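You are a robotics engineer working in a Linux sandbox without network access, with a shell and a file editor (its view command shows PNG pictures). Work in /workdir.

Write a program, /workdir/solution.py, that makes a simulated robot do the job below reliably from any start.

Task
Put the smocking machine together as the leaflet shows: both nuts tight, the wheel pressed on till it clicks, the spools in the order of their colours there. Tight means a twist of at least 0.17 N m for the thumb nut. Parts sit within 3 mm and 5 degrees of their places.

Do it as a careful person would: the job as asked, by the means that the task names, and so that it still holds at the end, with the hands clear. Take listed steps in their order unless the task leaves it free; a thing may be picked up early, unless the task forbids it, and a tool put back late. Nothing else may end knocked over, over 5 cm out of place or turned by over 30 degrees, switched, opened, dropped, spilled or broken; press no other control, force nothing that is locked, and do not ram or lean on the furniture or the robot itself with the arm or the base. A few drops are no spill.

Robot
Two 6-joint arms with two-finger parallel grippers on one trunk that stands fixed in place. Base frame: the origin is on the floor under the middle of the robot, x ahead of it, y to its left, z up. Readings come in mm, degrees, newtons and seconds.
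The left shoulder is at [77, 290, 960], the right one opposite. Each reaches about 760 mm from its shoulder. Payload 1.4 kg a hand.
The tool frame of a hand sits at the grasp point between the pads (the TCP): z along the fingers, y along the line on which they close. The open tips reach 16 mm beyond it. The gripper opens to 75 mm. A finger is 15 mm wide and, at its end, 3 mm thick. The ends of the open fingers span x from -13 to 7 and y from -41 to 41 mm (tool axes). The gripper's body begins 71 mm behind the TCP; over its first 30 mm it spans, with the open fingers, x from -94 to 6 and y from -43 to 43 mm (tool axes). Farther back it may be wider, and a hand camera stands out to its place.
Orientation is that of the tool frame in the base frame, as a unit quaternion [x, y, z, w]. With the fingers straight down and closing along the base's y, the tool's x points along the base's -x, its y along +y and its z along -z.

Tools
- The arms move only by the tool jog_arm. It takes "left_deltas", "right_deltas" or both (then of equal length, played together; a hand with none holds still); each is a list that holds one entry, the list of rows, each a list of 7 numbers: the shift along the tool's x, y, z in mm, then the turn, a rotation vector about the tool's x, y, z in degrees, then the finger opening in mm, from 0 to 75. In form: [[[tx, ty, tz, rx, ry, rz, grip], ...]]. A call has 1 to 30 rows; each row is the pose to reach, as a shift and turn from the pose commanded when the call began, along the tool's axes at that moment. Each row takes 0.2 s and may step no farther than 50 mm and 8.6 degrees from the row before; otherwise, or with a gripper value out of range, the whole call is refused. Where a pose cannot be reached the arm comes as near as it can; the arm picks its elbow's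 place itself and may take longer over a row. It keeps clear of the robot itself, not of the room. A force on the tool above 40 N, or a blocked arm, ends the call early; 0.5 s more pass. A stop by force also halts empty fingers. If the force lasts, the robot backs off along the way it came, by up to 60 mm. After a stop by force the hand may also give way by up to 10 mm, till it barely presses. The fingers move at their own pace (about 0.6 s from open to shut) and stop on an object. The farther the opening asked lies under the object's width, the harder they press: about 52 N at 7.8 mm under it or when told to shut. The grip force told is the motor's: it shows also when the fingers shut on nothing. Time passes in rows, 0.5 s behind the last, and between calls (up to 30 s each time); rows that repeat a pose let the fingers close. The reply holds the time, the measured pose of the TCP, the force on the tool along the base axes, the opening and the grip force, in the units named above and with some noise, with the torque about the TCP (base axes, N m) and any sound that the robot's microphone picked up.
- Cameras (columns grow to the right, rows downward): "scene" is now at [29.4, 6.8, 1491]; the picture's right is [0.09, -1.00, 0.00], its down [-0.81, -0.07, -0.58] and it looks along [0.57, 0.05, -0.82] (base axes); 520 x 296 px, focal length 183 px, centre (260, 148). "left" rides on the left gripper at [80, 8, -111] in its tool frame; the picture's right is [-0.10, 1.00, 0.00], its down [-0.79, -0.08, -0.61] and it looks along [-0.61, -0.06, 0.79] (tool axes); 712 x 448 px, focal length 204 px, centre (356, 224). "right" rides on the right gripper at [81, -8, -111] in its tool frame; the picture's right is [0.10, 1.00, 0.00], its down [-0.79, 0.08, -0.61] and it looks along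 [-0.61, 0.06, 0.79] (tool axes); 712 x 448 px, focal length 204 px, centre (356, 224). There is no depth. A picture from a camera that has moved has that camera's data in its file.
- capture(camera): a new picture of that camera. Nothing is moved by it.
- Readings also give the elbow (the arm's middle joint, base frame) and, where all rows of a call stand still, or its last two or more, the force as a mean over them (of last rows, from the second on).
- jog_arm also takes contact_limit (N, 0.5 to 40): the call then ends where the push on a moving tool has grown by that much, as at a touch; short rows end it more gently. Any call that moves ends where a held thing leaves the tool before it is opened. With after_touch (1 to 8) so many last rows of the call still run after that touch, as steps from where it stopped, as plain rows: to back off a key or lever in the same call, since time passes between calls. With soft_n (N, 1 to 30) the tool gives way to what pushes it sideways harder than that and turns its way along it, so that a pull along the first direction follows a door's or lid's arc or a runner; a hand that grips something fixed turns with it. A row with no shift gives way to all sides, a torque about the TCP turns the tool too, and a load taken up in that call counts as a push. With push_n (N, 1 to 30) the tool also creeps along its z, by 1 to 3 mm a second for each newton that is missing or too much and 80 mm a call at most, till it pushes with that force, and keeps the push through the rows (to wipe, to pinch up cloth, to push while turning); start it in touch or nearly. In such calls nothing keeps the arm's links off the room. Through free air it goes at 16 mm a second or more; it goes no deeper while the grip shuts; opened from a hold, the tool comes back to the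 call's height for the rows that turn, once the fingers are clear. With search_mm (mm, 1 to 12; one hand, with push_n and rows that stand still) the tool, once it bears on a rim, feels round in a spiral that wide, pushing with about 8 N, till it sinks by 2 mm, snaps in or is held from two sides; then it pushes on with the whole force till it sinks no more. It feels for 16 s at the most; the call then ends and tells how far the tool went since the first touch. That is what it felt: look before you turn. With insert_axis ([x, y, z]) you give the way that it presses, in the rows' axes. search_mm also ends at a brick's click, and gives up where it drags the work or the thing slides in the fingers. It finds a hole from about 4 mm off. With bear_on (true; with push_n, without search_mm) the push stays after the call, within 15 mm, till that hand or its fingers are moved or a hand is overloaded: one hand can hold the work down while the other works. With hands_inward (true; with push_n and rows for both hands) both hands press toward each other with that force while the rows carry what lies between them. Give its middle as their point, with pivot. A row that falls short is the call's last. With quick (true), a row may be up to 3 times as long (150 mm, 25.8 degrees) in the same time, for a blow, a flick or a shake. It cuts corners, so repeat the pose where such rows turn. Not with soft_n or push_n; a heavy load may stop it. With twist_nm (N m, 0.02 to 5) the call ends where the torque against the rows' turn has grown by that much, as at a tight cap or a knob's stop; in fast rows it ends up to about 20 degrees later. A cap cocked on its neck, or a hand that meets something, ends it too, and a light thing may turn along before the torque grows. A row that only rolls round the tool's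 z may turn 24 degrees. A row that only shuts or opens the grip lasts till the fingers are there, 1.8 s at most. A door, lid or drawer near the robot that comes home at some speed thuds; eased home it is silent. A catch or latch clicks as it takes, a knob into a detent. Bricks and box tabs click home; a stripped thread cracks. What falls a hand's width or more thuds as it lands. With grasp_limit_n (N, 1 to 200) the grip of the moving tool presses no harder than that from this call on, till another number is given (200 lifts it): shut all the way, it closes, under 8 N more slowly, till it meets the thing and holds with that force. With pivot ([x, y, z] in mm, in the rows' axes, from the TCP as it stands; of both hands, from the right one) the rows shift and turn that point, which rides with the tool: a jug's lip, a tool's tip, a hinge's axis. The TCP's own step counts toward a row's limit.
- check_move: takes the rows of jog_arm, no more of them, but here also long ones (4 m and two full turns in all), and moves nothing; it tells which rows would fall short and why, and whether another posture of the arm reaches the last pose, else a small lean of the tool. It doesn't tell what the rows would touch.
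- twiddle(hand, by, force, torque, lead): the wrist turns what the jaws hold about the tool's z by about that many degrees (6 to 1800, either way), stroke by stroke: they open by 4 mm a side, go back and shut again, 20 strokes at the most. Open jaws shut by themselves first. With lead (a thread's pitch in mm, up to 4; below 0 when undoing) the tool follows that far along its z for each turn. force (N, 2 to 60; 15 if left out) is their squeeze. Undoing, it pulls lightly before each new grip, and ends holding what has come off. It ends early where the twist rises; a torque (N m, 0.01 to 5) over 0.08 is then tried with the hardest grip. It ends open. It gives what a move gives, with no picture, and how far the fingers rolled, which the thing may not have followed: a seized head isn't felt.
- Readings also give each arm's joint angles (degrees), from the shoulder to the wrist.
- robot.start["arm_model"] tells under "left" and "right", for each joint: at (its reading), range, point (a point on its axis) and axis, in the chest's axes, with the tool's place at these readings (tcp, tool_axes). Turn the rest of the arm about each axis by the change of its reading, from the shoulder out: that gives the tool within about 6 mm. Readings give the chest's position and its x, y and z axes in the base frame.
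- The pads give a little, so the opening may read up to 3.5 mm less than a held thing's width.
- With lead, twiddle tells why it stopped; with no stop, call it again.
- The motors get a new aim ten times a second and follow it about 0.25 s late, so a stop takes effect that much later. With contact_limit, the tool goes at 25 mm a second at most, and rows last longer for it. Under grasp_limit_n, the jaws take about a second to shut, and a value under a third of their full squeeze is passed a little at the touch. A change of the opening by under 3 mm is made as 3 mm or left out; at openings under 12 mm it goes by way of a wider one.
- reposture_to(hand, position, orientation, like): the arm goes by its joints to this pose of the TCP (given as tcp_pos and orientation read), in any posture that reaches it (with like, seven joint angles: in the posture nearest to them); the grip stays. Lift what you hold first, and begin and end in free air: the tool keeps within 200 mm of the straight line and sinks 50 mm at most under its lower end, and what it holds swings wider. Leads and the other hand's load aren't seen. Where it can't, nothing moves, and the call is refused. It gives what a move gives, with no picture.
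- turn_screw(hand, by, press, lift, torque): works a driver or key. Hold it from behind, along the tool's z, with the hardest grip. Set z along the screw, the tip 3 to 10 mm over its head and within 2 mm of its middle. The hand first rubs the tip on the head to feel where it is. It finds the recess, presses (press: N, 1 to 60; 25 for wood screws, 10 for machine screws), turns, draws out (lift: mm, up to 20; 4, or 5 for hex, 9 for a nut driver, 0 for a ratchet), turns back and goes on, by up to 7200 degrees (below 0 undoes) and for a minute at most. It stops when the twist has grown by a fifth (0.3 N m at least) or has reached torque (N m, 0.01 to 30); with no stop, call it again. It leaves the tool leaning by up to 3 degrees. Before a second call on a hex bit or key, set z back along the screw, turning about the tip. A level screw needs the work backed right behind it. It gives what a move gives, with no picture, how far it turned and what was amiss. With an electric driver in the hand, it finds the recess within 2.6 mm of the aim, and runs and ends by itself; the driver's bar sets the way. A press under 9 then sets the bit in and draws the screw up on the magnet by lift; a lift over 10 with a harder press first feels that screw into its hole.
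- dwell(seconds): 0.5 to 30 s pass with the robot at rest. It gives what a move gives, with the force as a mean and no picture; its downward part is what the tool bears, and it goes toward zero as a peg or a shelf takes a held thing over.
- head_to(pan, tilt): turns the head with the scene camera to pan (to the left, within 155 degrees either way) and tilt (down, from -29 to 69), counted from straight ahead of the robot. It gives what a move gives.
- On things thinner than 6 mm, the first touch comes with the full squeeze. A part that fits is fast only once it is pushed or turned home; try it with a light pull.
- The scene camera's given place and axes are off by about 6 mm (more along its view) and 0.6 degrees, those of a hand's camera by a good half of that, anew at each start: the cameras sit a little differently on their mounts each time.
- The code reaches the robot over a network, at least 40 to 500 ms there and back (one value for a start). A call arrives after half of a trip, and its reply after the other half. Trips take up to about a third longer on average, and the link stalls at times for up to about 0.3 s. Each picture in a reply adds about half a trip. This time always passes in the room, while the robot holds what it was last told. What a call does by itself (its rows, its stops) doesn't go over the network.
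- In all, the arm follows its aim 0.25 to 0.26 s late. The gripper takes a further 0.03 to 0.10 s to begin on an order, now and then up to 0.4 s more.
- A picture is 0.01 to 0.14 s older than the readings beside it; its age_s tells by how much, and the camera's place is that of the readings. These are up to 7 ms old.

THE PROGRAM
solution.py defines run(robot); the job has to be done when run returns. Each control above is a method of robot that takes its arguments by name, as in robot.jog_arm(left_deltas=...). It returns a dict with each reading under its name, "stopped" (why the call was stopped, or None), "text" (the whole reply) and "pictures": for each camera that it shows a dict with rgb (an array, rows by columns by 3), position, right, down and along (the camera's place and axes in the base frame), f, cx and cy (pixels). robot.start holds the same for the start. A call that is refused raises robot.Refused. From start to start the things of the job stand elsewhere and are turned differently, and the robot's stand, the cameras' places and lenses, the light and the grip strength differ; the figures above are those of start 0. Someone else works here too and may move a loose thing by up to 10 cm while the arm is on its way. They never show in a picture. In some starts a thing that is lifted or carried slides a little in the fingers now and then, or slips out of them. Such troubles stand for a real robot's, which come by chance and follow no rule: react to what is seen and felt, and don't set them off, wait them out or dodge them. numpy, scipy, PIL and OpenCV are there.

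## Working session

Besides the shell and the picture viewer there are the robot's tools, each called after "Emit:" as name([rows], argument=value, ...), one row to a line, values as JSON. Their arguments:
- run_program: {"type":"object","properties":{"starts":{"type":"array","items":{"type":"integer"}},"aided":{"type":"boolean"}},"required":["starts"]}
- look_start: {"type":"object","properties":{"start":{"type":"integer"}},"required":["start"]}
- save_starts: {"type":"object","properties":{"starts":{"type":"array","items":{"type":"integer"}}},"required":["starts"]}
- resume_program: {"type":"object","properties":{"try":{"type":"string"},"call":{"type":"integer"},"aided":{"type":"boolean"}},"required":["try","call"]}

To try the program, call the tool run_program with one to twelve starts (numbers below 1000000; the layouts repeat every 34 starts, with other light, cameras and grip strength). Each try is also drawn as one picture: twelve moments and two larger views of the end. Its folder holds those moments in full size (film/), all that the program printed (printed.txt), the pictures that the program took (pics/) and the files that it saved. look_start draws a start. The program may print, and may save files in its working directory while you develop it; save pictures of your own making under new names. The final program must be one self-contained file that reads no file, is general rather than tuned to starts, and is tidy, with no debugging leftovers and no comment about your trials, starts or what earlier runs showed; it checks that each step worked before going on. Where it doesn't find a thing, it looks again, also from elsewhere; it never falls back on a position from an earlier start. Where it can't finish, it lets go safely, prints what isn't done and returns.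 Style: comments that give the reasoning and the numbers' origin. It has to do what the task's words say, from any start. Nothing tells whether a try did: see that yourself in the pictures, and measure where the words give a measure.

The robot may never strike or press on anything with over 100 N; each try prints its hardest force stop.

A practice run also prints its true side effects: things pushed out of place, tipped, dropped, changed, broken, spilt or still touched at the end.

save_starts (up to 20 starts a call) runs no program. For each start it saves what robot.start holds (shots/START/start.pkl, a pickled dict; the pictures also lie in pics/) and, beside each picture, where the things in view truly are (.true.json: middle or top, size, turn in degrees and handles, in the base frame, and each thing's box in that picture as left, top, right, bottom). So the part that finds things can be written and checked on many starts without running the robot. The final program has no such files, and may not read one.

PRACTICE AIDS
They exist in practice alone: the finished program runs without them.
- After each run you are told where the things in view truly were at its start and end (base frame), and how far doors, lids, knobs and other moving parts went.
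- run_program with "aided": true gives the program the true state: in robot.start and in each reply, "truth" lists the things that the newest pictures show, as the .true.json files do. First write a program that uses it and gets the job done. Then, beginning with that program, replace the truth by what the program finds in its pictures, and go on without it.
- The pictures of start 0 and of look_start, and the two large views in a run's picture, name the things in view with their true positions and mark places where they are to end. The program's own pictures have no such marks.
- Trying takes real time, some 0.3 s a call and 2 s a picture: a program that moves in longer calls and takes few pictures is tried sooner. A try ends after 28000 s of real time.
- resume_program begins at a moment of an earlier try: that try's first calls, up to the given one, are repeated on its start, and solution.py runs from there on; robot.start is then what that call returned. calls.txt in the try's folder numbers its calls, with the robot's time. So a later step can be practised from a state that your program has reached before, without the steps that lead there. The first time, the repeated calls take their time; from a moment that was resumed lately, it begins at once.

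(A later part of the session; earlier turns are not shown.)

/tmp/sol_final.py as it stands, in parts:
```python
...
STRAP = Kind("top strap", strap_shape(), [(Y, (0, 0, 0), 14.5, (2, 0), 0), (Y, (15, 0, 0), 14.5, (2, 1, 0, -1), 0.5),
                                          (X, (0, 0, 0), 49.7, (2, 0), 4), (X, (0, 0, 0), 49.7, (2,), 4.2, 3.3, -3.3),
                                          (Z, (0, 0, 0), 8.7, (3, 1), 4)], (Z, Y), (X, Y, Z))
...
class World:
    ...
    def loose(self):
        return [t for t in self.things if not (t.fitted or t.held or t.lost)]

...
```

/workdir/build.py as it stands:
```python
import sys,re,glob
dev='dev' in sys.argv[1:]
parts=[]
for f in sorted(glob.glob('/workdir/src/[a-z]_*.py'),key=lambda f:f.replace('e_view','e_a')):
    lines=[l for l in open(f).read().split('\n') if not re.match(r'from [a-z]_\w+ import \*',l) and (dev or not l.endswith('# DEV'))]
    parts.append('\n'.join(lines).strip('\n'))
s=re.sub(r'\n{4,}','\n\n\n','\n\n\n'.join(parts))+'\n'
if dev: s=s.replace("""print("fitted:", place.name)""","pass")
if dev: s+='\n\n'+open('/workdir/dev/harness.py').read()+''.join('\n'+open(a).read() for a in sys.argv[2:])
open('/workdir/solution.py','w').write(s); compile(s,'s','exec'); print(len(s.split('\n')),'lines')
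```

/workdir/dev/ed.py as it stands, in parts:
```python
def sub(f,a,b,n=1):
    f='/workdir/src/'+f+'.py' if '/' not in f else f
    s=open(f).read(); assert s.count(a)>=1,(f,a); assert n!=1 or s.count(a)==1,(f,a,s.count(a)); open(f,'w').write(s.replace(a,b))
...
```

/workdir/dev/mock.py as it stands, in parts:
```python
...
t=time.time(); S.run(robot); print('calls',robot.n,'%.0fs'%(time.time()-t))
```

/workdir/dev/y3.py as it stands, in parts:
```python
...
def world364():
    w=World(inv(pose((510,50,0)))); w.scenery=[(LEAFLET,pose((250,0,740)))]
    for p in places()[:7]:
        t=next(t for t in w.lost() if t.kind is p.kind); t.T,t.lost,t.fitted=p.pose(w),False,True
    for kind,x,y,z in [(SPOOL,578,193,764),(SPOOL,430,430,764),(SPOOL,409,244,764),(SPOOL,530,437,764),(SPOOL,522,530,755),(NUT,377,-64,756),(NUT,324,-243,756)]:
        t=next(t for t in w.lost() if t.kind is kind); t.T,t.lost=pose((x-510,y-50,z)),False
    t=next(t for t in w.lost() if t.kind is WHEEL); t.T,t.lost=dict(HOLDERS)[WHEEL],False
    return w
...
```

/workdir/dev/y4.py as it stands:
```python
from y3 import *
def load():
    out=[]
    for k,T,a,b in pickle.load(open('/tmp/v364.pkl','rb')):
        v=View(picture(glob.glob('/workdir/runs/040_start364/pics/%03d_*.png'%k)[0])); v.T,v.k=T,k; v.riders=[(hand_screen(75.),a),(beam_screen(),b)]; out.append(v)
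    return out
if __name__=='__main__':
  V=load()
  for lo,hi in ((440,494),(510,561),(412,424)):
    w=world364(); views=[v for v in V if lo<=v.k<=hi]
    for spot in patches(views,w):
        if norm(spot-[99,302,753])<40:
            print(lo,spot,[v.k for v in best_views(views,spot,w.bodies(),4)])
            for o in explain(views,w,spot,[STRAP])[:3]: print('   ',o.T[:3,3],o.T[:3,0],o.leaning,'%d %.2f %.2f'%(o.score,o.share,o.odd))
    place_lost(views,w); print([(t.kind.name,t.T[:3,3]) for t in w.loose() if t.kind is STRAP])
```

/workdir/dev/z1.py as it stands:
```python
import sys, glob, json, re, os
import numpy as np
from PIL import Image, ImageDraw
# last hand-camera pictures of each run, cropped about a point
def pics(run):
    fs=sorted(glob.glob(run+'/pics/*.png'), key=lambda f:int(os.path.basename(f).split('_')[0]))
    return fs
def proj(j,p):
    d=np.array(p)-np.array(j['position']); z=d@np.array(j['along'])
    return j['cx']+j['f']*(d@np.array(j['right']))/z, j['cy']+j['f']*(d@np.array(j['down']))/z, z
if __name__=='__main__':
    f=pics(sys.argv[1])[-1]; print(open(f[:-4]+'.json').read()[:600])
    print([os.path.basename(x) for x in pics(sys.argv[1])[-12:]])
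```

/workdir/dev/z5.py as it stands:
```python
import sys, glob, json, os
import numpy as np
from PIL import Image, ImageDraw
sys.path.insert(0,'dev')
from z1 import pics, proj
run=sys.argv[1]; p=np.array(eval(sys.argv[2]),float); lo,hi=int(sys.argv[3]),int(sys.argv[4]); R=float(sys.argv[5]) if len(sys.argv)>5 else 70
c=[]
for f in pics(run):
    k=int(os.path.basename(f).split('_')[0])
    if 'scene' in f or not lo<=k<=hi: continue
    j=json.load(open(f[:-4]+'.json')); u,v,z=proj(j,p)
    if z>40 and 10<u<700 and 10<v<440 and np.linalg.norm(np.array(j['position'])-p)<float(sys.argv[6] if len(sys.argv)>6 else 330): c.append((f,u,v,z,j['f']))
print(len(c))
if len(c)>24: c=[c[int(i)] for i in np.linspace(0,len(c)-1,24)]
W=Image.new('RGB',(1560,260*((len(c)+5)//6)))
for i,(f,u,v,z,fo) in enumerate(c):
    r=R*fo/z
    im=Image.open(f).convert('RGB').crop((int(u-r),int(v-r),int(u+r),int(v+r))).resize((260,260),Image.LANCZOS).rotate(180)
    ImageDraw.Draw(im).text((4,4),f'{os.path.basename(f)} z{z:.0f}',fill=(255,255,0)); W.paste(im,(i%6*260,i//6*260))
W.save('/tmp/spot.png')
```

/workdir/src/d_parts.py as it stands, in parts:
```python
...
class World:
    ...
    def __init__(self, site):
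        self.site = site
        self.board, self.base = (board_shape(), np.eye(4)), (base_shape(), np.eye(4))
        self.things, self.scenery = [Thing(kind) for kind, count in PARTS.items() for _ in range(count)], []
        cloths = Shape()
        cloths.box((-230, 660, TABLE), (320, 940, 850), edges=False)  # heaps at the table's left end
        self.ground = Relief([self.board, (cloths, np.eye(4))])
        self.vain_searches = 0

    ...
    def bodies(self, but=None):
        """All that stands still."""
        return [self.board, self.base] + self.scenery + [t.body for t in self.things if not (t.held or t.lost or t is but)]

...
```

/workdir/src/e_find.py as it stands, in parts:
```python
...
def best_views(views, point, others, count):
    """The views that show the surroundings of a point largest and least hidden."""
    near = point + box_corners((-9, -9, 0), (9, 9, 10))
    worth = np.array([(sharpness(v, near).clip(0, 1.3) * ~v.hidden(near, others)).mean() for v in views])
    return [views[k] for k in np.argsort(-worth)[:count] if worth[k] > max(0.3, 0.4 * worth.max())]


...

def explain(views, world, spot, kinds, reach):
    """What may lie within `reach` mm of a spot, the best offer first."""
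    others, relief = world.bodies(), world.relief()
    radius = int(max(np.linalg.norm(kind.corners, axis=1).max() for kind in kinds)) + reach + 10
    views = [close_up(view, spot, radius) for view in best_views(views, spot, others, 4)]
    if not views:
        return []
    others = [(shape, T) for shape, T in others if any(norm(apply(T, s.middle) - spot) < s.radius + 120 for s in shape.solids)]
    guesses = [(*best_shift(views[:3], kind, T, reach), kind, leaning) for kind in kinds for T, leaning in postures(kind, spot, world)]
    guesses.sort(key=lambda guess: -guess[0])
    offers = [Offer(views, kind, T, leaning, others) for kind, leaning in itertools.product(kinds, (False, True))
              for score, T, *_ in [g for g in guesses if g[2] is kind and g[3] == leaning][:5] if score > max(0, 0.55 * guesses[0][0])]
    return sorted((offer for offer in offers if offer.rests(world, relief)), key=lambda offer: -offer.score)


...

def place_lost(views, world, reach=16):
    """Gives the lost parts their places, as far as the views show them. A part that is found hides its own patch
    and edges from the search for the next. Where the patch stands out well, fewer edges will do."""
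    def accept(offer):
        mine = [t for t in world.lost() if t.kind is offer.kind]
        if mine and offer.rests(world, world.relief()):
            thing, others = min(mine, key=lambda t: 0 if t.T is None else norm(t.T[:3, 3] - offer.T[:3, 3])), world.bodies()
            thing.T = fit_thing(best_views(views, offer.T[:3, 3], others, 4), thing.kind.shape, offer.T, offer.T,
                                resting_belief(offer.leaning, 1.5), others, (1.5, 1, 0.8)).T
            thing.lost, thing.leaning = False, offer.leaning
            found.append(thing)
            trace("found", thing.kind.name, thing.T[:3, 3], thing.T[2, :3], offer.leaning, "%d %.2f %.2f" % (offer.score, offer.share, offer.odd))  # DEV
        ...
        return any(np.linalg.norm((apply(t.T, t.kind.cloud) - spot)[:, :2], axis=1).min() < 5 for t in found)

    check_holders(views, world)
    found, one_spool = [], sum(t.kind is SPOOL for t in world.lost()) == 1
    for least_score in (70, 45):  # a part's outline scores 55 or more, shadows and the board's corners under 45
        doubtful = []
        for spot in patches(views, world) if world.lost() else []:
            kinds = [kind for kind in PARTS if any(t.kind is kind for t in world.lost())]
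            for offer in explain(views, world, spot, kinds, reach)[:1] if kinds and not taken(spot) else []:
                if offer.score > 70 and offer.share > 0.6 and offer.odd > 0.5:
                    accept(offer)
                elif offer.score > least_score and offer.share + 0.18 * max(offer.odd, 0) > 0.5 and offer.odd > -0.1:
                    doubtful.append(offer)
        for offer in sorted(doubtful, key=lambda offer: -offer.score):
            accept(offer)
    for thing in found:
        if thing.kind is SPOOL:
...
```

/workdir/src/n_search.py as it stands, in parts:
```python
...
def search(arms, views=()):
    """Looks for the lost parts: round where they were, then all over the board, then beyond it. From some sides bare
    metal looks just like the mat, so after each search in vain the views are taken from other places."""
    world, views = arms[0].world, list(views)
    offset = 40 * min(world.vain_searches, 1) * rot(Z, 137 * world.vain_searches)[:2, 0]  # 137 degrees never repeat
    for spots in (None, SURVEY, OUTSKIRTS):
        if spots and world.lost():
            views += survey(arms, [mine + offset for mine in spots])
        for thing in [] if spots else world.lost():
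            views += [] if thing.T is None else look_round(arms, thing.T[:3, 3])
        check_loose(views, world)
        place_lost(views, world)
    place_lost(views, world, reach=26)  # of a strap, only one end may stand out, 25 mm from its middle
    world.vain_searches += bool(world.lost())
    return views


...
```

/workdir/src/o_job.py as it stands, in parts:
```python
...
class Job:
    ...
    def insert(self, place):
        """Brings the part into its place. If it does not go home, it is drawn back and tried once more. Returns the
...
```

```bash
cd /workdir; export OMP_NUM_THREADS=1; cat dev/ed.py; python - <<'E'
import sys; sys.path.insert(0,'dev')
from ed import *
sub('e_find','''def place_lost(views, world, reach=16):
    """Gives the lost parts their places, as far as the views show them. A part that is found hides its own patch
    and edges from the search for the next. Where the patch stands out well, fewer edges will do."""
    def accept(offer):''','''def explain_singly(views, world, spot, kinds):
    """What any one view shows near a spot, the best offer first. Bare metal may stand out from the mat from one side
    only, and of a strap only one end, 25 mm from its middle."""
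    offers = [offer for view in best_views(views, spot, world.bodies(), 6) for offer in explain([view], world, spot, kinds, 26)]
    return sorted((offer for offer in offers if offer.score > 60 and offer.share > 0.6), key=lambda offer: -offer.score)


def place_lost(views, world, explanations=explain):
    """Gives the lost parts their places, as far as the views show them. A part that is found hides its own patch
    and edges from the search for the next. Where the patch stands out well, fewer edges will do."""
    def accept(offer):''')
sub('e_find','for offer in explain(views, world, spot, kinds, reach)[:1]','for offer in explanations(views, world, spot, kinds)[:1]')
sub('e_find','def explain(views, world, spot, kinds, reach):','def explain(views, world, spot, kinds, reach=16):')
sub('n_search','''    place_lost(views, world, reach=26)  # of a strap, only one end may stand out, 25 mm from its middle
''','''    place_lost(views, world, explain_singly)
''')
E
grep -n "place_lost" dev/mock.py; cat src/k_seat.py; sed -n 95,200p src/j_carry.py
```

```text
def sub(f,a,b,n=1):
    f='/workdir/src/'+f+'.py' if '/' not in f else f
    s=open(f).read(); assert s.count(a)>=1,(f,a); assert n!=1 or s.count(a)==1,(f,a,s.count(a)); open(f,'w').write(s.replace(a,b))
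def cut(f,a,b,new):
    """replace from marker a up to (not incl.) marker b (None: end)"""
    f='/workdir/src/'+f+'.py'
    s=open(f).read(); assert s.count(a)==1,(f,a,s.count(a)); i=s.index(a); j=len(s) if b is None else s.index(b,i+1)
    open(f,'w').write(s[:i]+new+s[j:])
50:def place_lost(views,w):
56:S.place_lost=place_lost; S.thread_colour=lambda v,w,t:t.colour
from j_carry import *
# ----------------------------------------------------------------------------
# Fitting a part into its place
# ----------------------------------------------------------------------------

SLIDING = (*ROLLERS, WHEEL)  # these have some 3.6 mm of play to each side along their axis
# Where the tries at a rim are aimed, in mm along and across the camera's line of sight: one view tells least of distance.
AIMS = [(0, 0), (0, 0), (0, 0), (1.3, 0), (-1.3, 0), (0, 1.3), (0, -1.3), (2.6, 0), (-2.6, 0)]


class Place:
    """Where a part belongs, in the frame of the machine's base.
    way: the direction in which it goes in; rims: for each thing that it has to find its way into or onto, how far
    short of its pose it meets that, and how far short it has surely passed it; foot: the point of it that meets the
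    first rim, from the pose's origin; stir: the radius in which it feels for the way; short: how far short it stops
    until it is screwed or pressed home; force: the last push in N, each of which is a millimetre or two of the arm's give."""

    def __init__(self, name, kind, T, rims, foot, stir, way=-Z, short=0.0, force=3.0):
        self.name, self.kind, self.T, self.rims, self.foot, self.stir = name, kind, T, rims, T[:3, 3] + foot, stir
        self.way, self.short, self.force, self.entry = way, short, force, rims[0][0]
        self.thing, self.done, self.failures, self.trims = None, False, 0, 0

    def pose(self, world):
        """The part's pose once it is seated."""
        return shifted(world.base[1] @ self.T, -self.way * self.short)

    def screwed_on(self):
        """Whether its nut has gone down the thread by a turn or more."""
        return self.kind is NUT and self.thing is not None and self.thing.T[2, 3] < self.T[2, 3] + self.short - PITCH

    def station(self, world):
        # The wheel goes on sideways, where no hand has a stiff line; it is pushed by allowing for the wrist's give.
        # That is the right hand's work, for the left one has to back the machine up.
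        care, sides = (1.0, (-1,)) if self.kind is WHEEL else (4.0, (1, -1))
        return Station(self.kind, world.base[1] @ self.T, -self.way * (self.entry + 12), RELEASE_ROOM, care, sides=sides)


def places():
    """The leaflet's steps in their order. The heights follow from the parts' sizes: the drive roller lies on the
    bottom of the cheeks' slots, the blocks on its journals, the top roller on them, the straps on the cheeks.
    The top roller may hang on a block's flange, and a wheel that misses its spigot shoves the roller along, so these
    two have passed only when they are nearly home."""
    axle, top = CHEEK_FOOT + CHEEK_SLOT + JOURNAL, CHEEK_FOOT + CHEEK_HEIGHT

    def pair(kind, x, z, *rest, **more):
        return [Place("%s %s" % (name, kind.name), kind, pose((x, side * SLOT_Y, z)), *rest, **more)
                for name, side in (("right", -1), ("left", 1))]

    return [*pair(CHEEK, SLOT_X, CHEEK_FOOT, [(12, 9.5)], 0 * Z, 3),
            Place(DRIVE_ROLLER.name, DRIVE_ROLLER, pose((SLOT_X, 0, axle), LYING), [(35, 32.5)], 0 * Z, 0),
            *pair(BLOCK, SLOT_X, axle + 13, [(27, 24)], -7 * Z, 3),
            Place(TOP_ROLLER.name, TOP_ROLLER, pose((SLOT_X, 0, axle + 26), LYING), [(9, 2.2)], 0 * Z, 0),
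            *pair(STRAP, SLOT_X, top + 4.3, [(17.5, 14.5), (7.7, 5.8)], (STUD_X, 0, -4.3), 3),
            *pair(NUT, SLOT_X + STUD_X, top + 15.5, [(8.7, 7.7)], -6.7 * Z, 2.5, short=6.6, force=6.0),
            Place(WHEEL.name, WHEEL, pose((SLOT_X, -109.7, axle), LYING), [(10, 3.0)], 7 * Y, 2.5, way=Y, short=2.0),
            *[Place("spool %d from the left" % (k + 1), SPOOL, pose((PIN_X, y, BASE + 15)), [(22, 19.5)], -15 * Z, 2.5)
              for k, y in enumerate(PIN_Y)]]


class Seating:
    """The held part's way into its place. T is that likeness of the place's pose which suits the grasp."""

    def __init__(self, arm, place, T):
        self.arm, self.place, self.T, self.way, self.foot = arm, place, T, place.way, apply(inv(T), place.foot)
        self.lean, self.view = 0.0, None  # mm by which the top of the cheek under it is off to the left; the last view
        self.spoilt = False  # whether the part has to be taken anew

    def target(self, short, offset=0 * Z):
        return shifted(self.arm.world.base[1] @ self.T, offset + Y * self.lean - self.way * short)

    def over(self, short, offset=0 * Z):
        return self.target(short, offset) @ inv(self.arm.grasp)

    def across(self, v):
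        return v - self.way * (v @ self.way)

    def miss(self, free=False, **options):
        """How far the part's foot is seen to be short of its place, and how far aside."""
        seen, self.view = check_hold(self.arm, free, **options)
        if not self.view.base_seen:
            raise Trouble("the machine's base is not to be seen")
        miss = apply(seen, self.foot) - apply(self.target(0), self.foot)
        return -miss @ self.way, self.across(miss)

    def beside(self, left, aside):
        """Whether a nut that is seen so has sunk beside its stud, where it gets 3 mm lower than on it. One view tells
        little of distance, so a miss along the line of sight counts less."""
        ray = unit(self.place.foot - (self.arm.tool() @ self.arm.mount)[:3, 3])
        miss = aside + Z * min(left - self.place.short, 0)
        return self.place.kind is NUT and norm(miss - 0.45 * ray * (miss @ ray)) > 2.4

    def seen_lean(self):
        """How far the last view shows the top of the cheek under the part to be off to the left."""
        arm, place = self.arm, self.place
        if place.kind not in (BLOCK, STRAP, NUT):
            return 0.0
        held = [(place.kind.shape, arm.tool() @ arm.grasp)]
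        top = tipped([self.view], arm.world, pose(apply(arm.world.base[1], place.foot) + Z * place.entry), held)
        return apply(inv(arm.world.base[1]), top[:3, 3])[1] - place.foot[1]

    def check_room(self, short):
        """If the part has slid or turned in the fingers, the hand has to make up for that, and may not be able to."""
        arm, place = self.arm, self.place
        planned, left = spare(arm.joints(np.array([self.target(short) @ place.kind.grasps[arm.hold], self.over(short)])))
        room = HAND_CLOUD.clearance(arm.world.relief(), self.over(place.short), arm.width)
        trace("  room %.1f %.1f %.1f" % (planned, left, room))  # DEV
        if left < np.clip(planned - 8, -1, 5) or room < -2.5:
            raise Trouble("the %s has slid too far in the fingers" % place.kind.name)

    def hover(self, offset, failures):
        """Comes to rest just short of the first rim. A part that bears on a cheek drags it along instead of sliding
        on it, and may leave it tipped; so blocks and straps, which have a millimetre to spare, are aimed with more care.
        After two failures, even a faint sign that the part has slid in the fingers is believed."""
        arm, place = self.arm, self.place
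        for _ in range(2):
            tool = self.over(place.entry + 3.5, offset)
            arm.slide(tool, 4.0)
            arm.settle(tool, 1.5 if place.kind in (BLOCK, STRAP) or not place.stir else 2.8, apply(arm.grasp, self.foot))
            self.miss(free=True, margin=0.12 if failures < 2 else 0.04)
            if failures:
                self.check_room(place.entry)
            lean = self.seen_lean()
            if abs(lean - self.lean) < 1.2:
                break
            self.lean = lean

    def pass_rim(self, rim, passed):
        """Each try scatters by a millimetre or two. What the misses have in common is allowed for in the next."""
        arm, place, errors = self.arm, self.place, []
        along = unit(self.across((arm.tool() @ arm.mount)[:3, 3] - place.foot))
        for aim in AIMS:
            offset = aim @ np.array([along, np.cross(self.way, along)]) - sum(errors, 0 * Z) / (len(errors) + 0.6)
            if rim == place.entry:
                self.hover(offset, len(errors))
            else:
                arm.slide(self.over(rim + 3.5, offset), 4.0)
                self.miss()
            push(arm, self.target(passed - 1.5, offset), self.foot, 3.0, place.stir, self.way)
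            left, aside = self.miss()
            trace("  rim", rim, offset, "%.1f" % left, arm.force, aside, self.lean)  # DEV
            self.spoilt = place.kind is STRAP and pivoted(arm, self.view)
            if self.spoilt:  # pushed on, it would wedge between the stud and the dowel and tip the cheek over
                raise Trouble("the strap has turned in the fingers")
            if left < passed and not self.beside(left, aside):
                return left
            dragged = Y * (self.seen_lean() - self.lean)  # the miss counts from where the cheek has got to under the push
            trace("  dragged", dragged)  # DEV
            errors.append((aside - dragged - offset).clip(-5, 5))
        raise Trouble("the %s does not go in" % place.kind.name)

    def go_home(self, left):
        """Pushes on by 12 mm at a time, so that a jam meets no more than some 25 N. A part that stops for good just
        short of its place may only have slid in the fingers; that is for the look after letting go to tell."""
        place, stalls, self.lean = self.place, 0, 0.0  # on its way down it sets the cheek upright
        while stalls < 4:
            if stalls > 1:  # lets a wedged part come free
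                self.arm.slide(self.over(left + 3), 4.0)
            push(self.arm, self.target(max(left - 12, place.short)), self.foot, place.force, max(place.stir, 1.5) if stalls else 0, self.way)
            before, left = left, self.miss()[0]
            trace("  seat", "%.1f" % left, self.arm.force)  # DEV
            stalls += left > before - 3
            if left < place.short + (4.5 if stalls > 2 and not place.short else 1.5):
                return
        raise Trouble("the %s jams" % place.kind.name)

    def enter(self):
        arm, place = self.arm, self.place
        arm.travel(arm.joints(self.over(place.entry + 12)).clip(*JOINT_RANGE.T))
        self.miss(free=True)
        self.check_room(0)
        self.go_home([self.pass_rim(*rim) for rim in place.rims][-1])

    def withdraw(self):
        """Draws the part back out of whatever it has entered."""
        ahead = apply(self.target(0), self.foot) - apply(self.arm.tool() @ self.arm.grasp, self.foot)
        if ahead @ self.way < self.place.entry + 6 and norm(self.across(ahead)) < 15:
            self.arm.escape(self.over(self.place.entry + 8))


def centre_roller(arm, place):
    """Slides a roller to the middle of its play, held by itself or by its wheel. Its friction takes 2 to 3 N, which
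    is more than 5 mm of the arm's give, so the push grows until it follows."""
    force = 0.0
    for _ in range(8):
        T = check_hold(arm, free=False)[0]
        miss = apply(inv(arm.world.base[1]), T[:3, 3])[1] - place.T[1, 3]
        trace("  roller off %.1f %.1f" % (miss, force))  # DEV
        if abs(miss) < 0.9:
            break
        force = force * (force * miss > 0) + np.sign(miss) * np.clip(0.35 * abs(miss), 0.7, 1.4)
        way = -arm.world.base[1][:3, 1] * np.sign(miss)
        push(arm, shifted(T, way * abs(miss)), 0 * Z, abs(force), way=way)
    if force:
        arm.send(arm.ease())


def near_enough(kind, T, home):
    """The task's 3 mm and 5 degrees, less a little for the error of seeing. The play along an axis is seen to apart."""
    miss = gap(T, home)
    miss[1] /= 4 if kind in SLIDING else 1
    miss[3:] -= kind.round * home[:3, 2] * (miss[3:] @ home[:3, 2])
    return norm(miss[:3]) < 2.8 and norm(miss[3:]) < 4.5


def fit_fitted(views, world, thing, covered=True):
    """Measures a fitted part. A light one may hang higher than it should, unless later parts cover it."""
    others = world.bodies(but=thing)
    views = best_views(views, apply(thing.T, thing.kind.corners.mean(0)), [], 3)
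    shifts = (3.5 * Y, -3.5 * Y) if thing.kind in SLIDING else () if covered or thing.kind.weight > 0.5 else (4 * Z, 8 * Z)
    starts = [thing.T] + [shifted(thing.T, shift) for shift in shifts]
    # A roller's flutes would fit its outline at any height, so it is taken to lie in its bearings.
    information = belief((0.1, 1.5, 0.1), 0.05) if thing.kind in ROLLERS else belief((1.5, 1.5, 1), 2)
    fits = [fit_thing(views, thing.kind.shape, T, T, information, others) for T in starts]
    fit = fits[0] if thing.kind not in SLIDING and fits[0].share > max(f.share for f in fits) - 0.08 else max(fits, key=lambda f: f.share)
    trace("sits", thing.kind.name, "%.2f %d" % (fit.share, fit.visible), gap(fit.T, thing.T), np.array([f.share for f in fits]), thing.T[:3, 3])  # DEV
    return fit


def sits(views, world, thing, covered=False):
    """Whether the views show a fitted part in its place; None if they show too little of it."""
    fit = fit_fitted(views, world, thing, covered)
    return bool(fit.share > 0.45 and near_enough(thing.kind, fit.T, thing.T)) if fit.visible > GLIMPSE else None


def tipped(views, world, T, held=()):
    """Where the pose T on a cheek has got to if that is tipped in its slot. The cheek, its block and its strap are
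    measured as one."""
    side = (inv(world.base[1]) @ T)[1, 3]
    mine = [t for t in world.things if t.fitted and t.kind in (CHEEK, BLOCK, STRAP) and (inv(world.base[1]) @ t.T)[1, 3] * side > 0]
    foot, shape = next(t.T for t in mine if t.kind is CHEEK), Shape()
    for thing in mine:
        shape.add(thing.kind.shape, inv(foot) @ thing.T)
    others = [world.board, world.base, *held] + [t.body for t in world.things if not (t.lost or t.held or t in mine)]
    # It tips over a corner of its foot, 25 mm from the middle, or sideways within the slot's play.
    starts = [nudge(foot, np.array([0, 0, 0.44 * abs(ahead), aside, ahead, 0])) for ahead in (0, -4, 4, -8, 8) for aside in (0, -3, 3)]
    views = best_views(views, T[:3, 3], [], 3)
    fit = best_fit([fit_thing(views, shape, start, start, belief(0.25, (2, 2, 0.5)), others, (2, 1.4, 1, 0.8)) for start in starts])
    trace("tipped", T[1, 3], "%.2f %d" % (fit.share, fit.visible), gap(fit.T, foot), gap(fit.T @ inv(foot) @ T, T)[:3])  # DEV
    return fit.T @ inv(foot) @ T if fit.share > 0.45 and fit.visible > 5 * GLIMPSE else T


def find_hanging(views, world, place, thing):
    """Looks for a part in its place, or hanging askew over it; if it is not there, it is lost."""
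    others, home = world.bodies(but=thing), place.pose(world)
    tilts = np.array([0 * X, X, -X, Y, -Y]) * 12
    starts = [nudge(home, np.r_[-place.way * short, tilt]) for short in (0, 5, 10, 16, 23) for tilt in tilts]
    fit = best_fit([fit_thing(views, thing.kind.shape, T, T, belief(3, 8), others, (4, 2.5, 1.5, 1, 0.8)) for T in starts])
    trace("hanging", thing.kind.name, "%.2f %d" % (fit.share, fit.visible), gap(fit.T, home))  # DEV
    thing.lost = fit.share < 0.58 or fit.found < 80
    # At the axle's height a wheel can only be on its spigot, from which it can't be lifted.
    on_spigot = thing.kind is WHEEL and abs(fit.T[2, 3] - home[2, 3]) < 3
    thing.fitted = not thing.lost and (on_spigot or near_enough(thing.kind, fit.T, home))
    if not thing.lost:
        thing.T, thing.leaning = home if thing.fitted and not on_spigot else fit.T, not thing.fitted
    place.thing, place.done = thing if thing.fitted else None, False
    cloud = apply(arm.tool() @ arm.grasp, arm.thing.kind.cloud)
    arm.escape(shifted(arm.tool(), Z * (6 - min(arm.world.relief().clearance(cloud, 3), 0))))


def fit_slid(view, kind, tool, prior, others):
    """The best fit of a part that has turned between the pads, or slid down. That is by a few millimetres as a rule;
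    lower poses, down to where the fingertips would lose it, count only if they account for more of the picture."""
    tips = apply(tool, TIP_MIDDLE)

    def fits(drop, likely):
        starts = [shifted(turned(prior, tips, rot(tool[:3, 1], turn)), -Z * drop) for turn in (0, -10, 10)]
        return [fit_thing([view], kind.shape, start, likely, slack(tool, likely, 0.8, 4, 8), others) for start in starts]

    near = max((fit for drop in (0, 3.5, 7) for fit in fits(drop, prior)), key=lambda fit: fit.share)
    drops = np.arange(10.5, apply(prior, kind.corners)[:, 2].max() - tips[2], 3.5) if near.share < 0.65 else ()
    far = [fit for drop in drops for fit in fits(drop, shifted(prior, -Z * drop)) if fit.found > 1.1 * near.found]
    return max([near] + far, key=lambda fit: fit.share)


def check_hold(arm, free=True, margin=0.12):
    """Looks at the held part, and returns its pose as seen and the view. In free air it may have slid down or turned
    between the pads. One view tells little of distance, so that is believed only if it fits better by 0.12, or by the
    given margin for a slide of over 2.5 mm."""
    kind, view = arm.thing.kind, arm.look()
    tool, others = view.T @ inv(arm.mount), arm.world.bodies()
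    prior = tool @ arm.gripped
    fit = fit_thing([view], kind.shape, prior, prior, slack(tool, prior, 0.3, 0.4, 0.4), others, (1.5, 1, 0.8))
    note = "%.2f %d" % (fit.share, fit.found); arm.robot.held(arm, view, free)  # DEV
    free = free and fit.visible > GLIMPSE
    if free and fit.share < 0.87 - margin:
        slid = fit_slid(view, kind, tool, prior, others)
        note += " alt %.2f %d %s" % (slid.share, slid.found, gap(slid.T, prior).round(1))  # DEV
        margin = margin if norm(gap(slid.T, prior)[:3]) > 2.5 else 0.12
        if slid.share > max(fit.share + margin, 0.55) and slid.found > fit.found + 125 * margin:
            fit, arm.gripped = slid, inv(tool) @ slid.T
            note += " SLID"  # DEV
    trace("  hold", note, gap(fit.T, prior).round(1), arm.width, arm.force, arm.robot.true(kind, fit.T))  # DEV
    arm.robot.show(view, [(kind.shape, fit.T)] + arm.world.machine(), [], fit.T)  # DEV
    if free and fit.share < 0.25 or abs(arm.width - arm.held_width) > 3:
        raise Trouble("the %s does not sit in the fingers as it should" % kind.name)
    arm.grasp = inv(tool) @ fit.T
    return fit.T, view


def pivoted(arm, view):
    """Whether the view shows that a push on one end has turned the held part between the pads by over 11 degrees; if
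    so, that is noted. A strap still finds its way at 8 degrees, the tilt that the stud's play in its hole allows."""
    shape, tool, others = arm.thing.kind.shape, view.T @ inv(arm.mount), arm.world.bodies()
    prior = tool @ arm.gripped
    fit = fit_thing([view], shape, prior, prior, slack(tool, prior, 0.3, 0.4, 0.4), others, (1.5, 1, 0.8))
    starts = [turned(prior, apply(tool, TIP_MIDDLE), rot(tool[:3, 1], turn)) for turn in range(-24, 25, 8)]
    best = max((fit_thing([view], shape, T, T, slack(tool, T, 0.8, 1.5, 4), others) for T in starts), key=lambda f: f.share)
    trace("  pivot %.2f %d %.2f %d %.1f" % (fit.share, fit.found, best.share, best.found, norm(gap(best.T, prior)[3:])))  # DEV
    if best.share < max(fit.share + 0.12, 0.55) or best.found < fit.found + 15 or norm(gap(best.T, prior)[3:]) < 11:
        return False
    arm.gripped = arm.grasp = inv(tool) @ best.T
    return True


def push(arm, T, foot, force, radius=0.0, way=-Z):
    """Brings the held part to the pose T and bears on along `way` with `force`. Meanwhile the hand circles by `radius`
    and turns a little to and fro, so that the part's point `foot` finds its way."""
    tool = T @ inv(arm.grasp)
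    at = apply(arm.grasp, foot)
    goal = arm.nearly(tool, at)
    count = 2 + int(norm(gap(tool, arm.tool())[:3]) / 4)
    aims = arm.commands(np.linspace(arm.q, goal, count + 1)[1:])[0]
    press = arm.give(goal, way * force, at=at)
    aims.append(aims[-1] + press / 2)
    slopes, centre = arm.slopes(goal, at), arm.neutral(goal) + press
    for k in range(1, 14) if radius else []:
        step = radius * np.r_[rot(way, 60 * k) @ np.roll(way, 1), way * np.sin(k * np.pi / 2) / 4]
        aims.append(centre + np.linalg.solve(slopes, step * min(k / 4, 1, (14 - k) / 4)))
    arm.send(aims + [centre] * 2)


def release(arm):
    """Lets go of the held part while still bearing on it, and draws the fingers up past it."""
    thing, tool = arm.thing, arm.tool()
    opening = free_opening(arm.world.relief(), tool, arm.width, RELEASE_ROOM + 1, 16)
    if not thing.fitted:
        thing.T = tool @ arm.grasp
    thing.held, thing.leaning, arm.thing, arm.load = False, False, None, 0.0
    arm.set_fingers(opening)
    arm.escape(past(tool, thing, 10), 5.0)


def put_down(arm, T):
    """Sets the held part down at the pose T, or as near over it as the fingers get, and sees where it has come to rest."""
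    thing = arm.thing
    arm.travel(arm.joints(shifted(T, Z * 10) @ inv(arm.grasp)).clip(*JOINT_RANGE.T))
    try:
        check_hold(arm)
    except Trouble:
        if arm.width < 3:  # if it is only held askew, it has to be put down all the more
            raise
    room = HAND_CLOUD.clearance(arm.world.relief(), T @ inv(arm.grasp), arm.width)
    if arm.force[2] < 20:
        push(arm, shifted(T, Z * np.clip(-room - 1, 0, 6)), 0 * Z, 2.0)
    else:  # more than friction can feign: it sits lower in the fingers than is seen, and is down already
        arm.send(arm.ease())
    release(arm)
    thing.T = pose((*thing.T[:2, 3], T[2, 3]), T[:3, :3])
    sight(arm, thing)
```

```bash
cd /workdir; export OMP_NUM_THREADS=1; sed -i 's/^def place_lost(views,w):/def place_lost(views,w,*a):/' dev/mock.py; cat > dev/y8.py <<'E'
from y4 import *
V=load()
for lo,hi in ((412,440),(440,494)):
    w=world364(); views=[v for v in V if lo<=v.k<=hi]
    place_lost(views,w); print('usual',[(t.T[:3,3],t.T[:3,0]) for t in w.loose() if t.kind is STRAP])
    place_lost(views,w,explain_singly); print('singly',[(t.T[:3,3],t.T[:3,0],t.leaning) for t in w.loose() if t.kind is STRAP])
E
(cd dev; timeout 400 python y8.py) > /tmp/y8.txt 2>&1 &
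python build.py; grep -cE "DEV|trace" solution.py; wc -l solution.py; cp solution.py /tmp/sol_final.py; cd /tmp; timeout 500 python -u /workdir/dev/mock.py 31 3 0.02 2>&1 | tail -8; wait; cat /tmp/y8.txt
```

```text
2831 lines
0
2830 solution.py
fitted: hand wheel
fitted: spool 1 from the left
fitted: spool 2 from the left
fitted: spool 3 from the left
fitted: spool 4 from the left
fitted: spool 5 from the left
the machine is put together
calls 995 120s
usual [(array([ 23.1, 107.1, 754.2]), array([1. , 0. , 0.1]))]
singly [(array([ 23.1, 107.1, 754.2]), array([1. , 0. , 0.1]), True)]
usual []
singly [(array([ 99. , 302.3, 753.3]), array([0., 1., 0.]), False)]
```

```bash
cd /workdir; cmp solution.py /tmp/sol_final.py && echo "solution.py = new build"; cat runs/040_start364/printed.txt | uniq -c; sed -n 1,94p src/j_carry.py
```

```text
solution.py = new build
      1 fitted: right cheek
      1 fitted: left cheek
      1 fitted: drive roller
      1 fitted: right bearing block
      1 fitted: left bearing block
      1 fitted: top roller
      1 fitted: right top strap
     12 left top strap: the part for the left top strap is missing
      1 giving up: the part for the left top strap is missing
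      1 not done: left top strap, right thumb nut, left thumb nut, hand wheel, spool 1 from the left, spool 2 from the left, spool 3 from the left, spool 4 from the left, spool 5 from the left
from i_plan import *
# ----------------------------------------------------------------------------
# Taking, holding and leaving a part
# ----------------------------------------------------------------------------

GLIMPSE = 50  # pixels of a part's edges that are too few to tell anything


def sight(arm, thing, doubt=3.0):
    """Looks at a part that lies still, and corrects its place, unless the robot's beam hides it. Returns the view."""
    view, others = arm.look(), arm.world.bodies(but=thing)
    if view.located and thing.fitted and thing.kind in ROLLERS:  # one close view of its flutes tells less than is known
        return view
    spreads = (5, 3.5, 2.5, 1.5, 1, 0.8) if doubt > 1.5 else (2, 1.4, 1, 0.8)
    starts = [thing.T]
    if thing.kind is NUT and not thing.fitted and doubt > 1.5:  # only its collar tells which way up it is; glare may have hidden that
        starts.append(thing.T @ pose(Z * 4.9 * (1 - thing.T[2, 2] ** 2), rot(X, 180)))
    fits = [fit_thing([view], thing.kind.shape, T, T, resting_belief(thing.leaning or thing.fitted, doubt), others, spreads) for T in starts]
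    fit = fits[-1] if fits[-1].share > fits[0].share + 0.06 else fits[0]
    if len(fits) > 1: trace("  flip", "%.2f %.2f" % (fits[0].share, fits[1].share))  # DEV
    trace("sight", thing.kind.name, "%.2f %d" % (fit.share, fit.found), gap(fit.T, thing.T), arm.robot.true(thing.kind, fit.T))  # DEV
    arm.robot.show(view, [(thing.kind.shape, fit.T)], others)  # DEV
    # A part that has just been seen may now lie in the hand's shadow, and wood hardly shows on the bare table.
    least = 0.45 if doubt > 1.5 and arm.world.level(thing.T[None, :3, 3])[0] > TABLE else 0.3
    if not view.located or fit.share < least and fit.visible > GLIMPSE:
        thing.lost = not thing.fitted
        raise Trouble("the %s is not where it was" % thing.kind.name)
    if fit.visible > GLIMPSE:
        thing.T = fit.T
    return view


def between_pads(grasp, planned):
    """The pose in the tool frame that shut pads give to a part at `grasp`: they centre it and turn it flat to
    them. `planned` is the tool's pose in the part's frame, which tells the faces that they meet."""
    middle = apply(grasp @ planned, TIP_MIDDLE)
    grasp = turned(grasp, middle, swing(grasp[:3, :3] @ planned[:3, 1], Y))
    return shifted(grasp, -Y * middle[1])


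def slack(tool, T, level, upright, turn):
    """The information matrix of the pose T of a part between the pads: at the fingertips it may have shifted by
    `level` and `upright` mm and turned by `turn` degrees, but only in the pads' plane."""
    lever = np.eye(6)
    lever[:3, 3:] = np.radians(np.cross(apply(tool, TIP_MIDDLE - 3 * Z) - T[:3, 3], np.eye(3)))
    return lever.T @ (belief((level, level, upright), turn) + belief((1e3, 0.15, 1e3), (0.2, 1e3, 0.2), tool)) @ lever


def past(tool, thing, more):
    """The tool drawn up, square to the line on which the fingers close, until their tips are `more` over the part."""
    above = apply(thing.T, thing.kind.corners)[:, 2].max() - apply(tool, TIP_MIDDLE)[2]
    return shifted(tool, unit(Z - tool[:3, 1] * tool[2, 1]) * (above + more))


def free_opening(relief, tool, width, least, most):
    """The widest opening, `least` to `most` mm over that width, to which the fingers sweep with room to spare."""
    room = least
    while room + 4 <= min(most, FULL_OPENING - width) and all(HAND_CLOUD.clearance(relief, tool, width + room + more) >= 0 for more in (3, 7)):
        room += 4
    return min(width + room, FULL_OPENING)


def take(arm, thing, move):
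    """Goes to the part, looks at it from just above, grips it, and notes how it lies in the hand."""
    kind, world, relief = thing.kind, arm.world, arm.world.relief(but=thing)
    planned, width = move.approach, kind.widths[move.grasp]
    thing.T = move.taken
    thing.missed.append((thing.T @ planned, 10.0))  # until it has worked
    opening = free_opening(relief, thing.T @ planned, width, move.room, 20)
    arm.travel(arm.joints(past(thing.T @ planned, thing, HOVER)).clip(*JOINT_RANGE.T), opening)
    view = sight(arm, thing)
    if norm(gap(thing.T, move.taken) / [5, 5, 5, 30, 30, 30]) > 1 or check_loose([view], world):
        thing.missed[-1] = move.taken @ planned, 2.0  # seldom the grasp's fault, unless it happens again and again
        raise Trouble("things have moved about the %s" % kind.name)
    arm.slide(past(thing.T @ planned, thing, 4))
    arm.settle(past(thing.T @ planned, thing, 4), 2.8)
    sight(arm, thing, 1.0)
    arm.slide(thing.T @ planned, 5.0)
    arm.settle(thing.T @ planned, 1.0)
    # While the part stands on its support, that fixes its distance from the camera better than its size does.
    tool = sight(arm, thing, 1.0).T @ inv(arm.mount)
    arm.set_fingers(0.0, grasp_limit_n=200)
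    trace("  width", arm.width, width, arm.force)  # DEV
    if not -4.5 < arm.width - width < 1.5:  # the pads give by up to 3.5 mm
        arm.set_fingers(opening)
        thing.lost = not thing.fitted
        raise Trouble("the fingers did not get hold of the %s" % kind.name)
    thing.missed.pop()
    arm.thing, arm.hold, arm.held_width, arm.load, thing.held = thing, move.grasp, arm.width, kind.weight, True
    arm.gripped = arm.grasp = between_pads(inv(tool) @ thing.T, kind.grasps[move.grasp])


def lift(arm):
    """Draws the held part straight up until it is clear of what it stood in."""
```

```bash
cd /workdir; export OMP_NUM_THREADS=1; python dev/z5.py runs/040_start364 "(533,157,754)" 412 440 60 400
```

```text
4
```

View /tmp/spot.png

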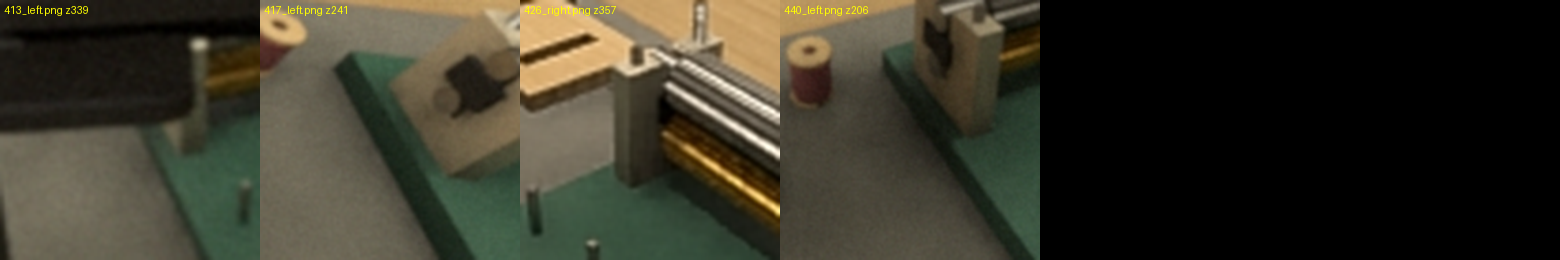

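```bash
cd /workdir; cp solution.py old/solution_041.py; rm -rf old/src14; cp -r src old/src14
```

```text
(no output)
```

Emit:
run_program(starts=[364,374])

```text
start 364: the program ran to its end; ended at 2534 s after 871 calls; force stops 0; side effects: none; picture: runs/041_start364/film.png
truly, at the start (base frame, mm): slotted cheek middle [560.0, 335.0, 793.0], turned -90.0 degrees; bearing block middle [436.0, 545.0, 747.0], turned 152.0 degrees; slotted cheek middle [560.0, 265.0, 793.0], turned -90.0 degrees; bearing block middle [413.0, 344.0, 756.0], turned 139.0 degrees; top strap middle [483.0, 197.0, 753.0], turned 36.0 degrees; drive roller middle [510.0, -210.0, 767.0], turned 180.0 degrees; top roller middle [580.0, -200.0, 767.0], turned 180.0 degrees; gathering spool middle [578.0, 193.0, 764.0], turned 133.0 degrees; gathering spool middle [430.0, 430.0, 764.0], turned 140.0 degrees; gathering spool middle [409.0, 244.0, 764.0], turned 104.0 degrees; gathering spool middle [522.0, 530.0, 755.0], turned -123.0 degrees; gathering spool middle [530.0, 437.0, 764.0], turned -179.0 degrees; thumb nut middle [377.0, -64.0, 756.0], turned 127.0 degrees; thumb nut middle [324.0, -243.0, 756.0], turned 119.0 degrees; hand wheel middle [386.0, -270.0, 773.0], turned 180.0 degrees; smocking parts board middle [480.0, 50.0, 753.0], turned -90.0 degrees
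truly, at the end (base frame, mm): slotted cheek middle [537.0, 134.0, 795.0], turned -90.0 degrees; bearing block middle [537.0, 134.0, 800.0], turned 90.0 degrees; top strap middle [537.0, 135.0, 824.0], turned -90.0 degrees; slotted cheek middle [536.0, -36.0, 795.0], turned -90.0 degrees; bearing block middle [536.0, -36.0, 800.0], turned 90.0 degrees; top strap middle [536.0, -36.0, 824.0], turned 90.0 degrees; drive roller middle [537.0, 39.0, 787.0], turned 0.0 degrees; top roller middle [536.0, 48.0, 813.0], turned 0.0 degrees; gathering spool middle [465.0, 130.0, 780.0], turned 74.0 degrees; gathering spool middle [464.0, 91.0, 780.0], turned -91.0 degrees; gathering spool middle [464.0, 50.0, 780.0], turned -35.0 degrees; gathering spool middle [464.0, 11.0, 780.0], turned 134.0 degrees; gathering spool middle [464.0, -29.0, 780.0], turned 70.0 degrees; thumb nut middle [553.0, -36.0, 836.0], turned 63.0 degrees; thumb nut middle [553.0, 134.0, 836.0], turned 41.0 degrees; hand wheel middle [536.0, -61.0, 787.0], turned 180.0 degrees
fitted: right cheek
fitted: left cheek
fitted: drive roller
fitted: right bearing block
fitted: left bearing block
fitted: top roller
fitted: right top strap
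fitted: left top strap
fitted: right thumb nut
fitted: left thumb nut
fitted: hand wheel
fitted: spool 1 from the left
fitted: spool 2 from the left
fitted: spool 3 from the left
fitted: spool 4 from the left
fitted: spool 5 from the left
the machine is put together

start 374: the program ran to its end; ended at 2059 s after 822 calls; force stops 0; side effects: none; picture: runs/041_start374/film.png
truly, at the start (base frame, mm): slotted cheek middle [560.0, 185.0, 793.0], turned -90.0 degrees; bearing block middle [504.0, 254.0, 756.0], turned 25.0 degrees; top strap middle [343.0, -80.0, 753.0], turned 135.0 degrees; slotted cheek middle [560.0, 115.0, 793.0], turned -90.0 degrees; bearing block middle [422.0, 226.0, 756.0], turned 157.0 degrees; top strap middle [398.0, -201.0, 753.0], turned -159.0 degrees; drive roller middle [510.0, -360.0, 767.0], turned 180.0 degrees; top roller middle [580.0, -350.0, 767.0], turned 180.0 degrees; gathering spool middle [388.0, 75.0, 764.0], turned -25.0 degrees; gathering spool middle [475.0, 334.0, 751.0], turned -8.0 degrees; gathering spool middle [576.0, 40.0, 764.0], turned 97.0 degrees; gathering spool middle [351.0, 222.0, 764.0], turned 149.0 degrees; gathering spool middle [561.0, 240.0, 764.0], turned -17.0 degrees; thumb nut middle [469.0, -250.0, 756.0], turned -95.0 degrees; thumb nut middle [365.0, -371.0, 756.0], turned -153.0 degrees; hand wheel middle [386.0, -420.0, 773.0], turned 180.0 degrees
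truly, at the end (base frame, mm): slotted cheek middle [535.0, -14.0, 795.0], turned -90.0 degrees; bearing block middle [535.0, -14.0, 800.0], turned 90.0 degrees; top strap middle [535.0, -15.0, 824.0], turned 89.0 degrees; slotted cheek middle [535.0, -184.0, 795.0], turned -90.0 degrees; top strap middle [535.0, -184.0, 824.0], turned -90.0 degrees; drive roller middle [535.0, -108.0, 787.0], turned 0.0 degrees; top roller middle [535.0, -98.0, 813.0], turned 0.0 degrees; gathering spool middle [463.0, -20.0, 780.0], turned -74.0 degrees; gathering spool middle [462.0, -59.0, 780.0], turned -26.0 degrees; gathering spool middle [462.0, -99.0, 780.0], turned 126.0 degrees; gathering spool middle [462.0, -140.0, 780.0], turned 179.0 degrees; gathering spool middle [464.0, -180.0, 780.0], turned 44.0 degrees; thumb nut middle [551.0, -184.0, 836.0], turned -158.0 degrees; thumb nut middle [552.0, -14.0, 836.0], turned -89.0 degrees; hand wheel middle [535.0, -209.0, 787.0], turned 180.0 degrees; smocking machine base middle [510.0, -99.0, 768.0], turned -90.0 degrees
fitted: right cheek
fitted: left cheek
fitted: drive roller
fitted: right bearing block
fitted: left bearing block
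fitted: top roller
fitted: right top strap
fitted: left top strap
fitted: right thumb nut
fitted: left thumb nut
fitted: hand wheel
fitted: spool 1 from the left
fitted: spool 2 from the left
fitted: spool 3 from the left
fitted: spool 4 from the left
fitted: spool 5 from the left
the machine is put together
```

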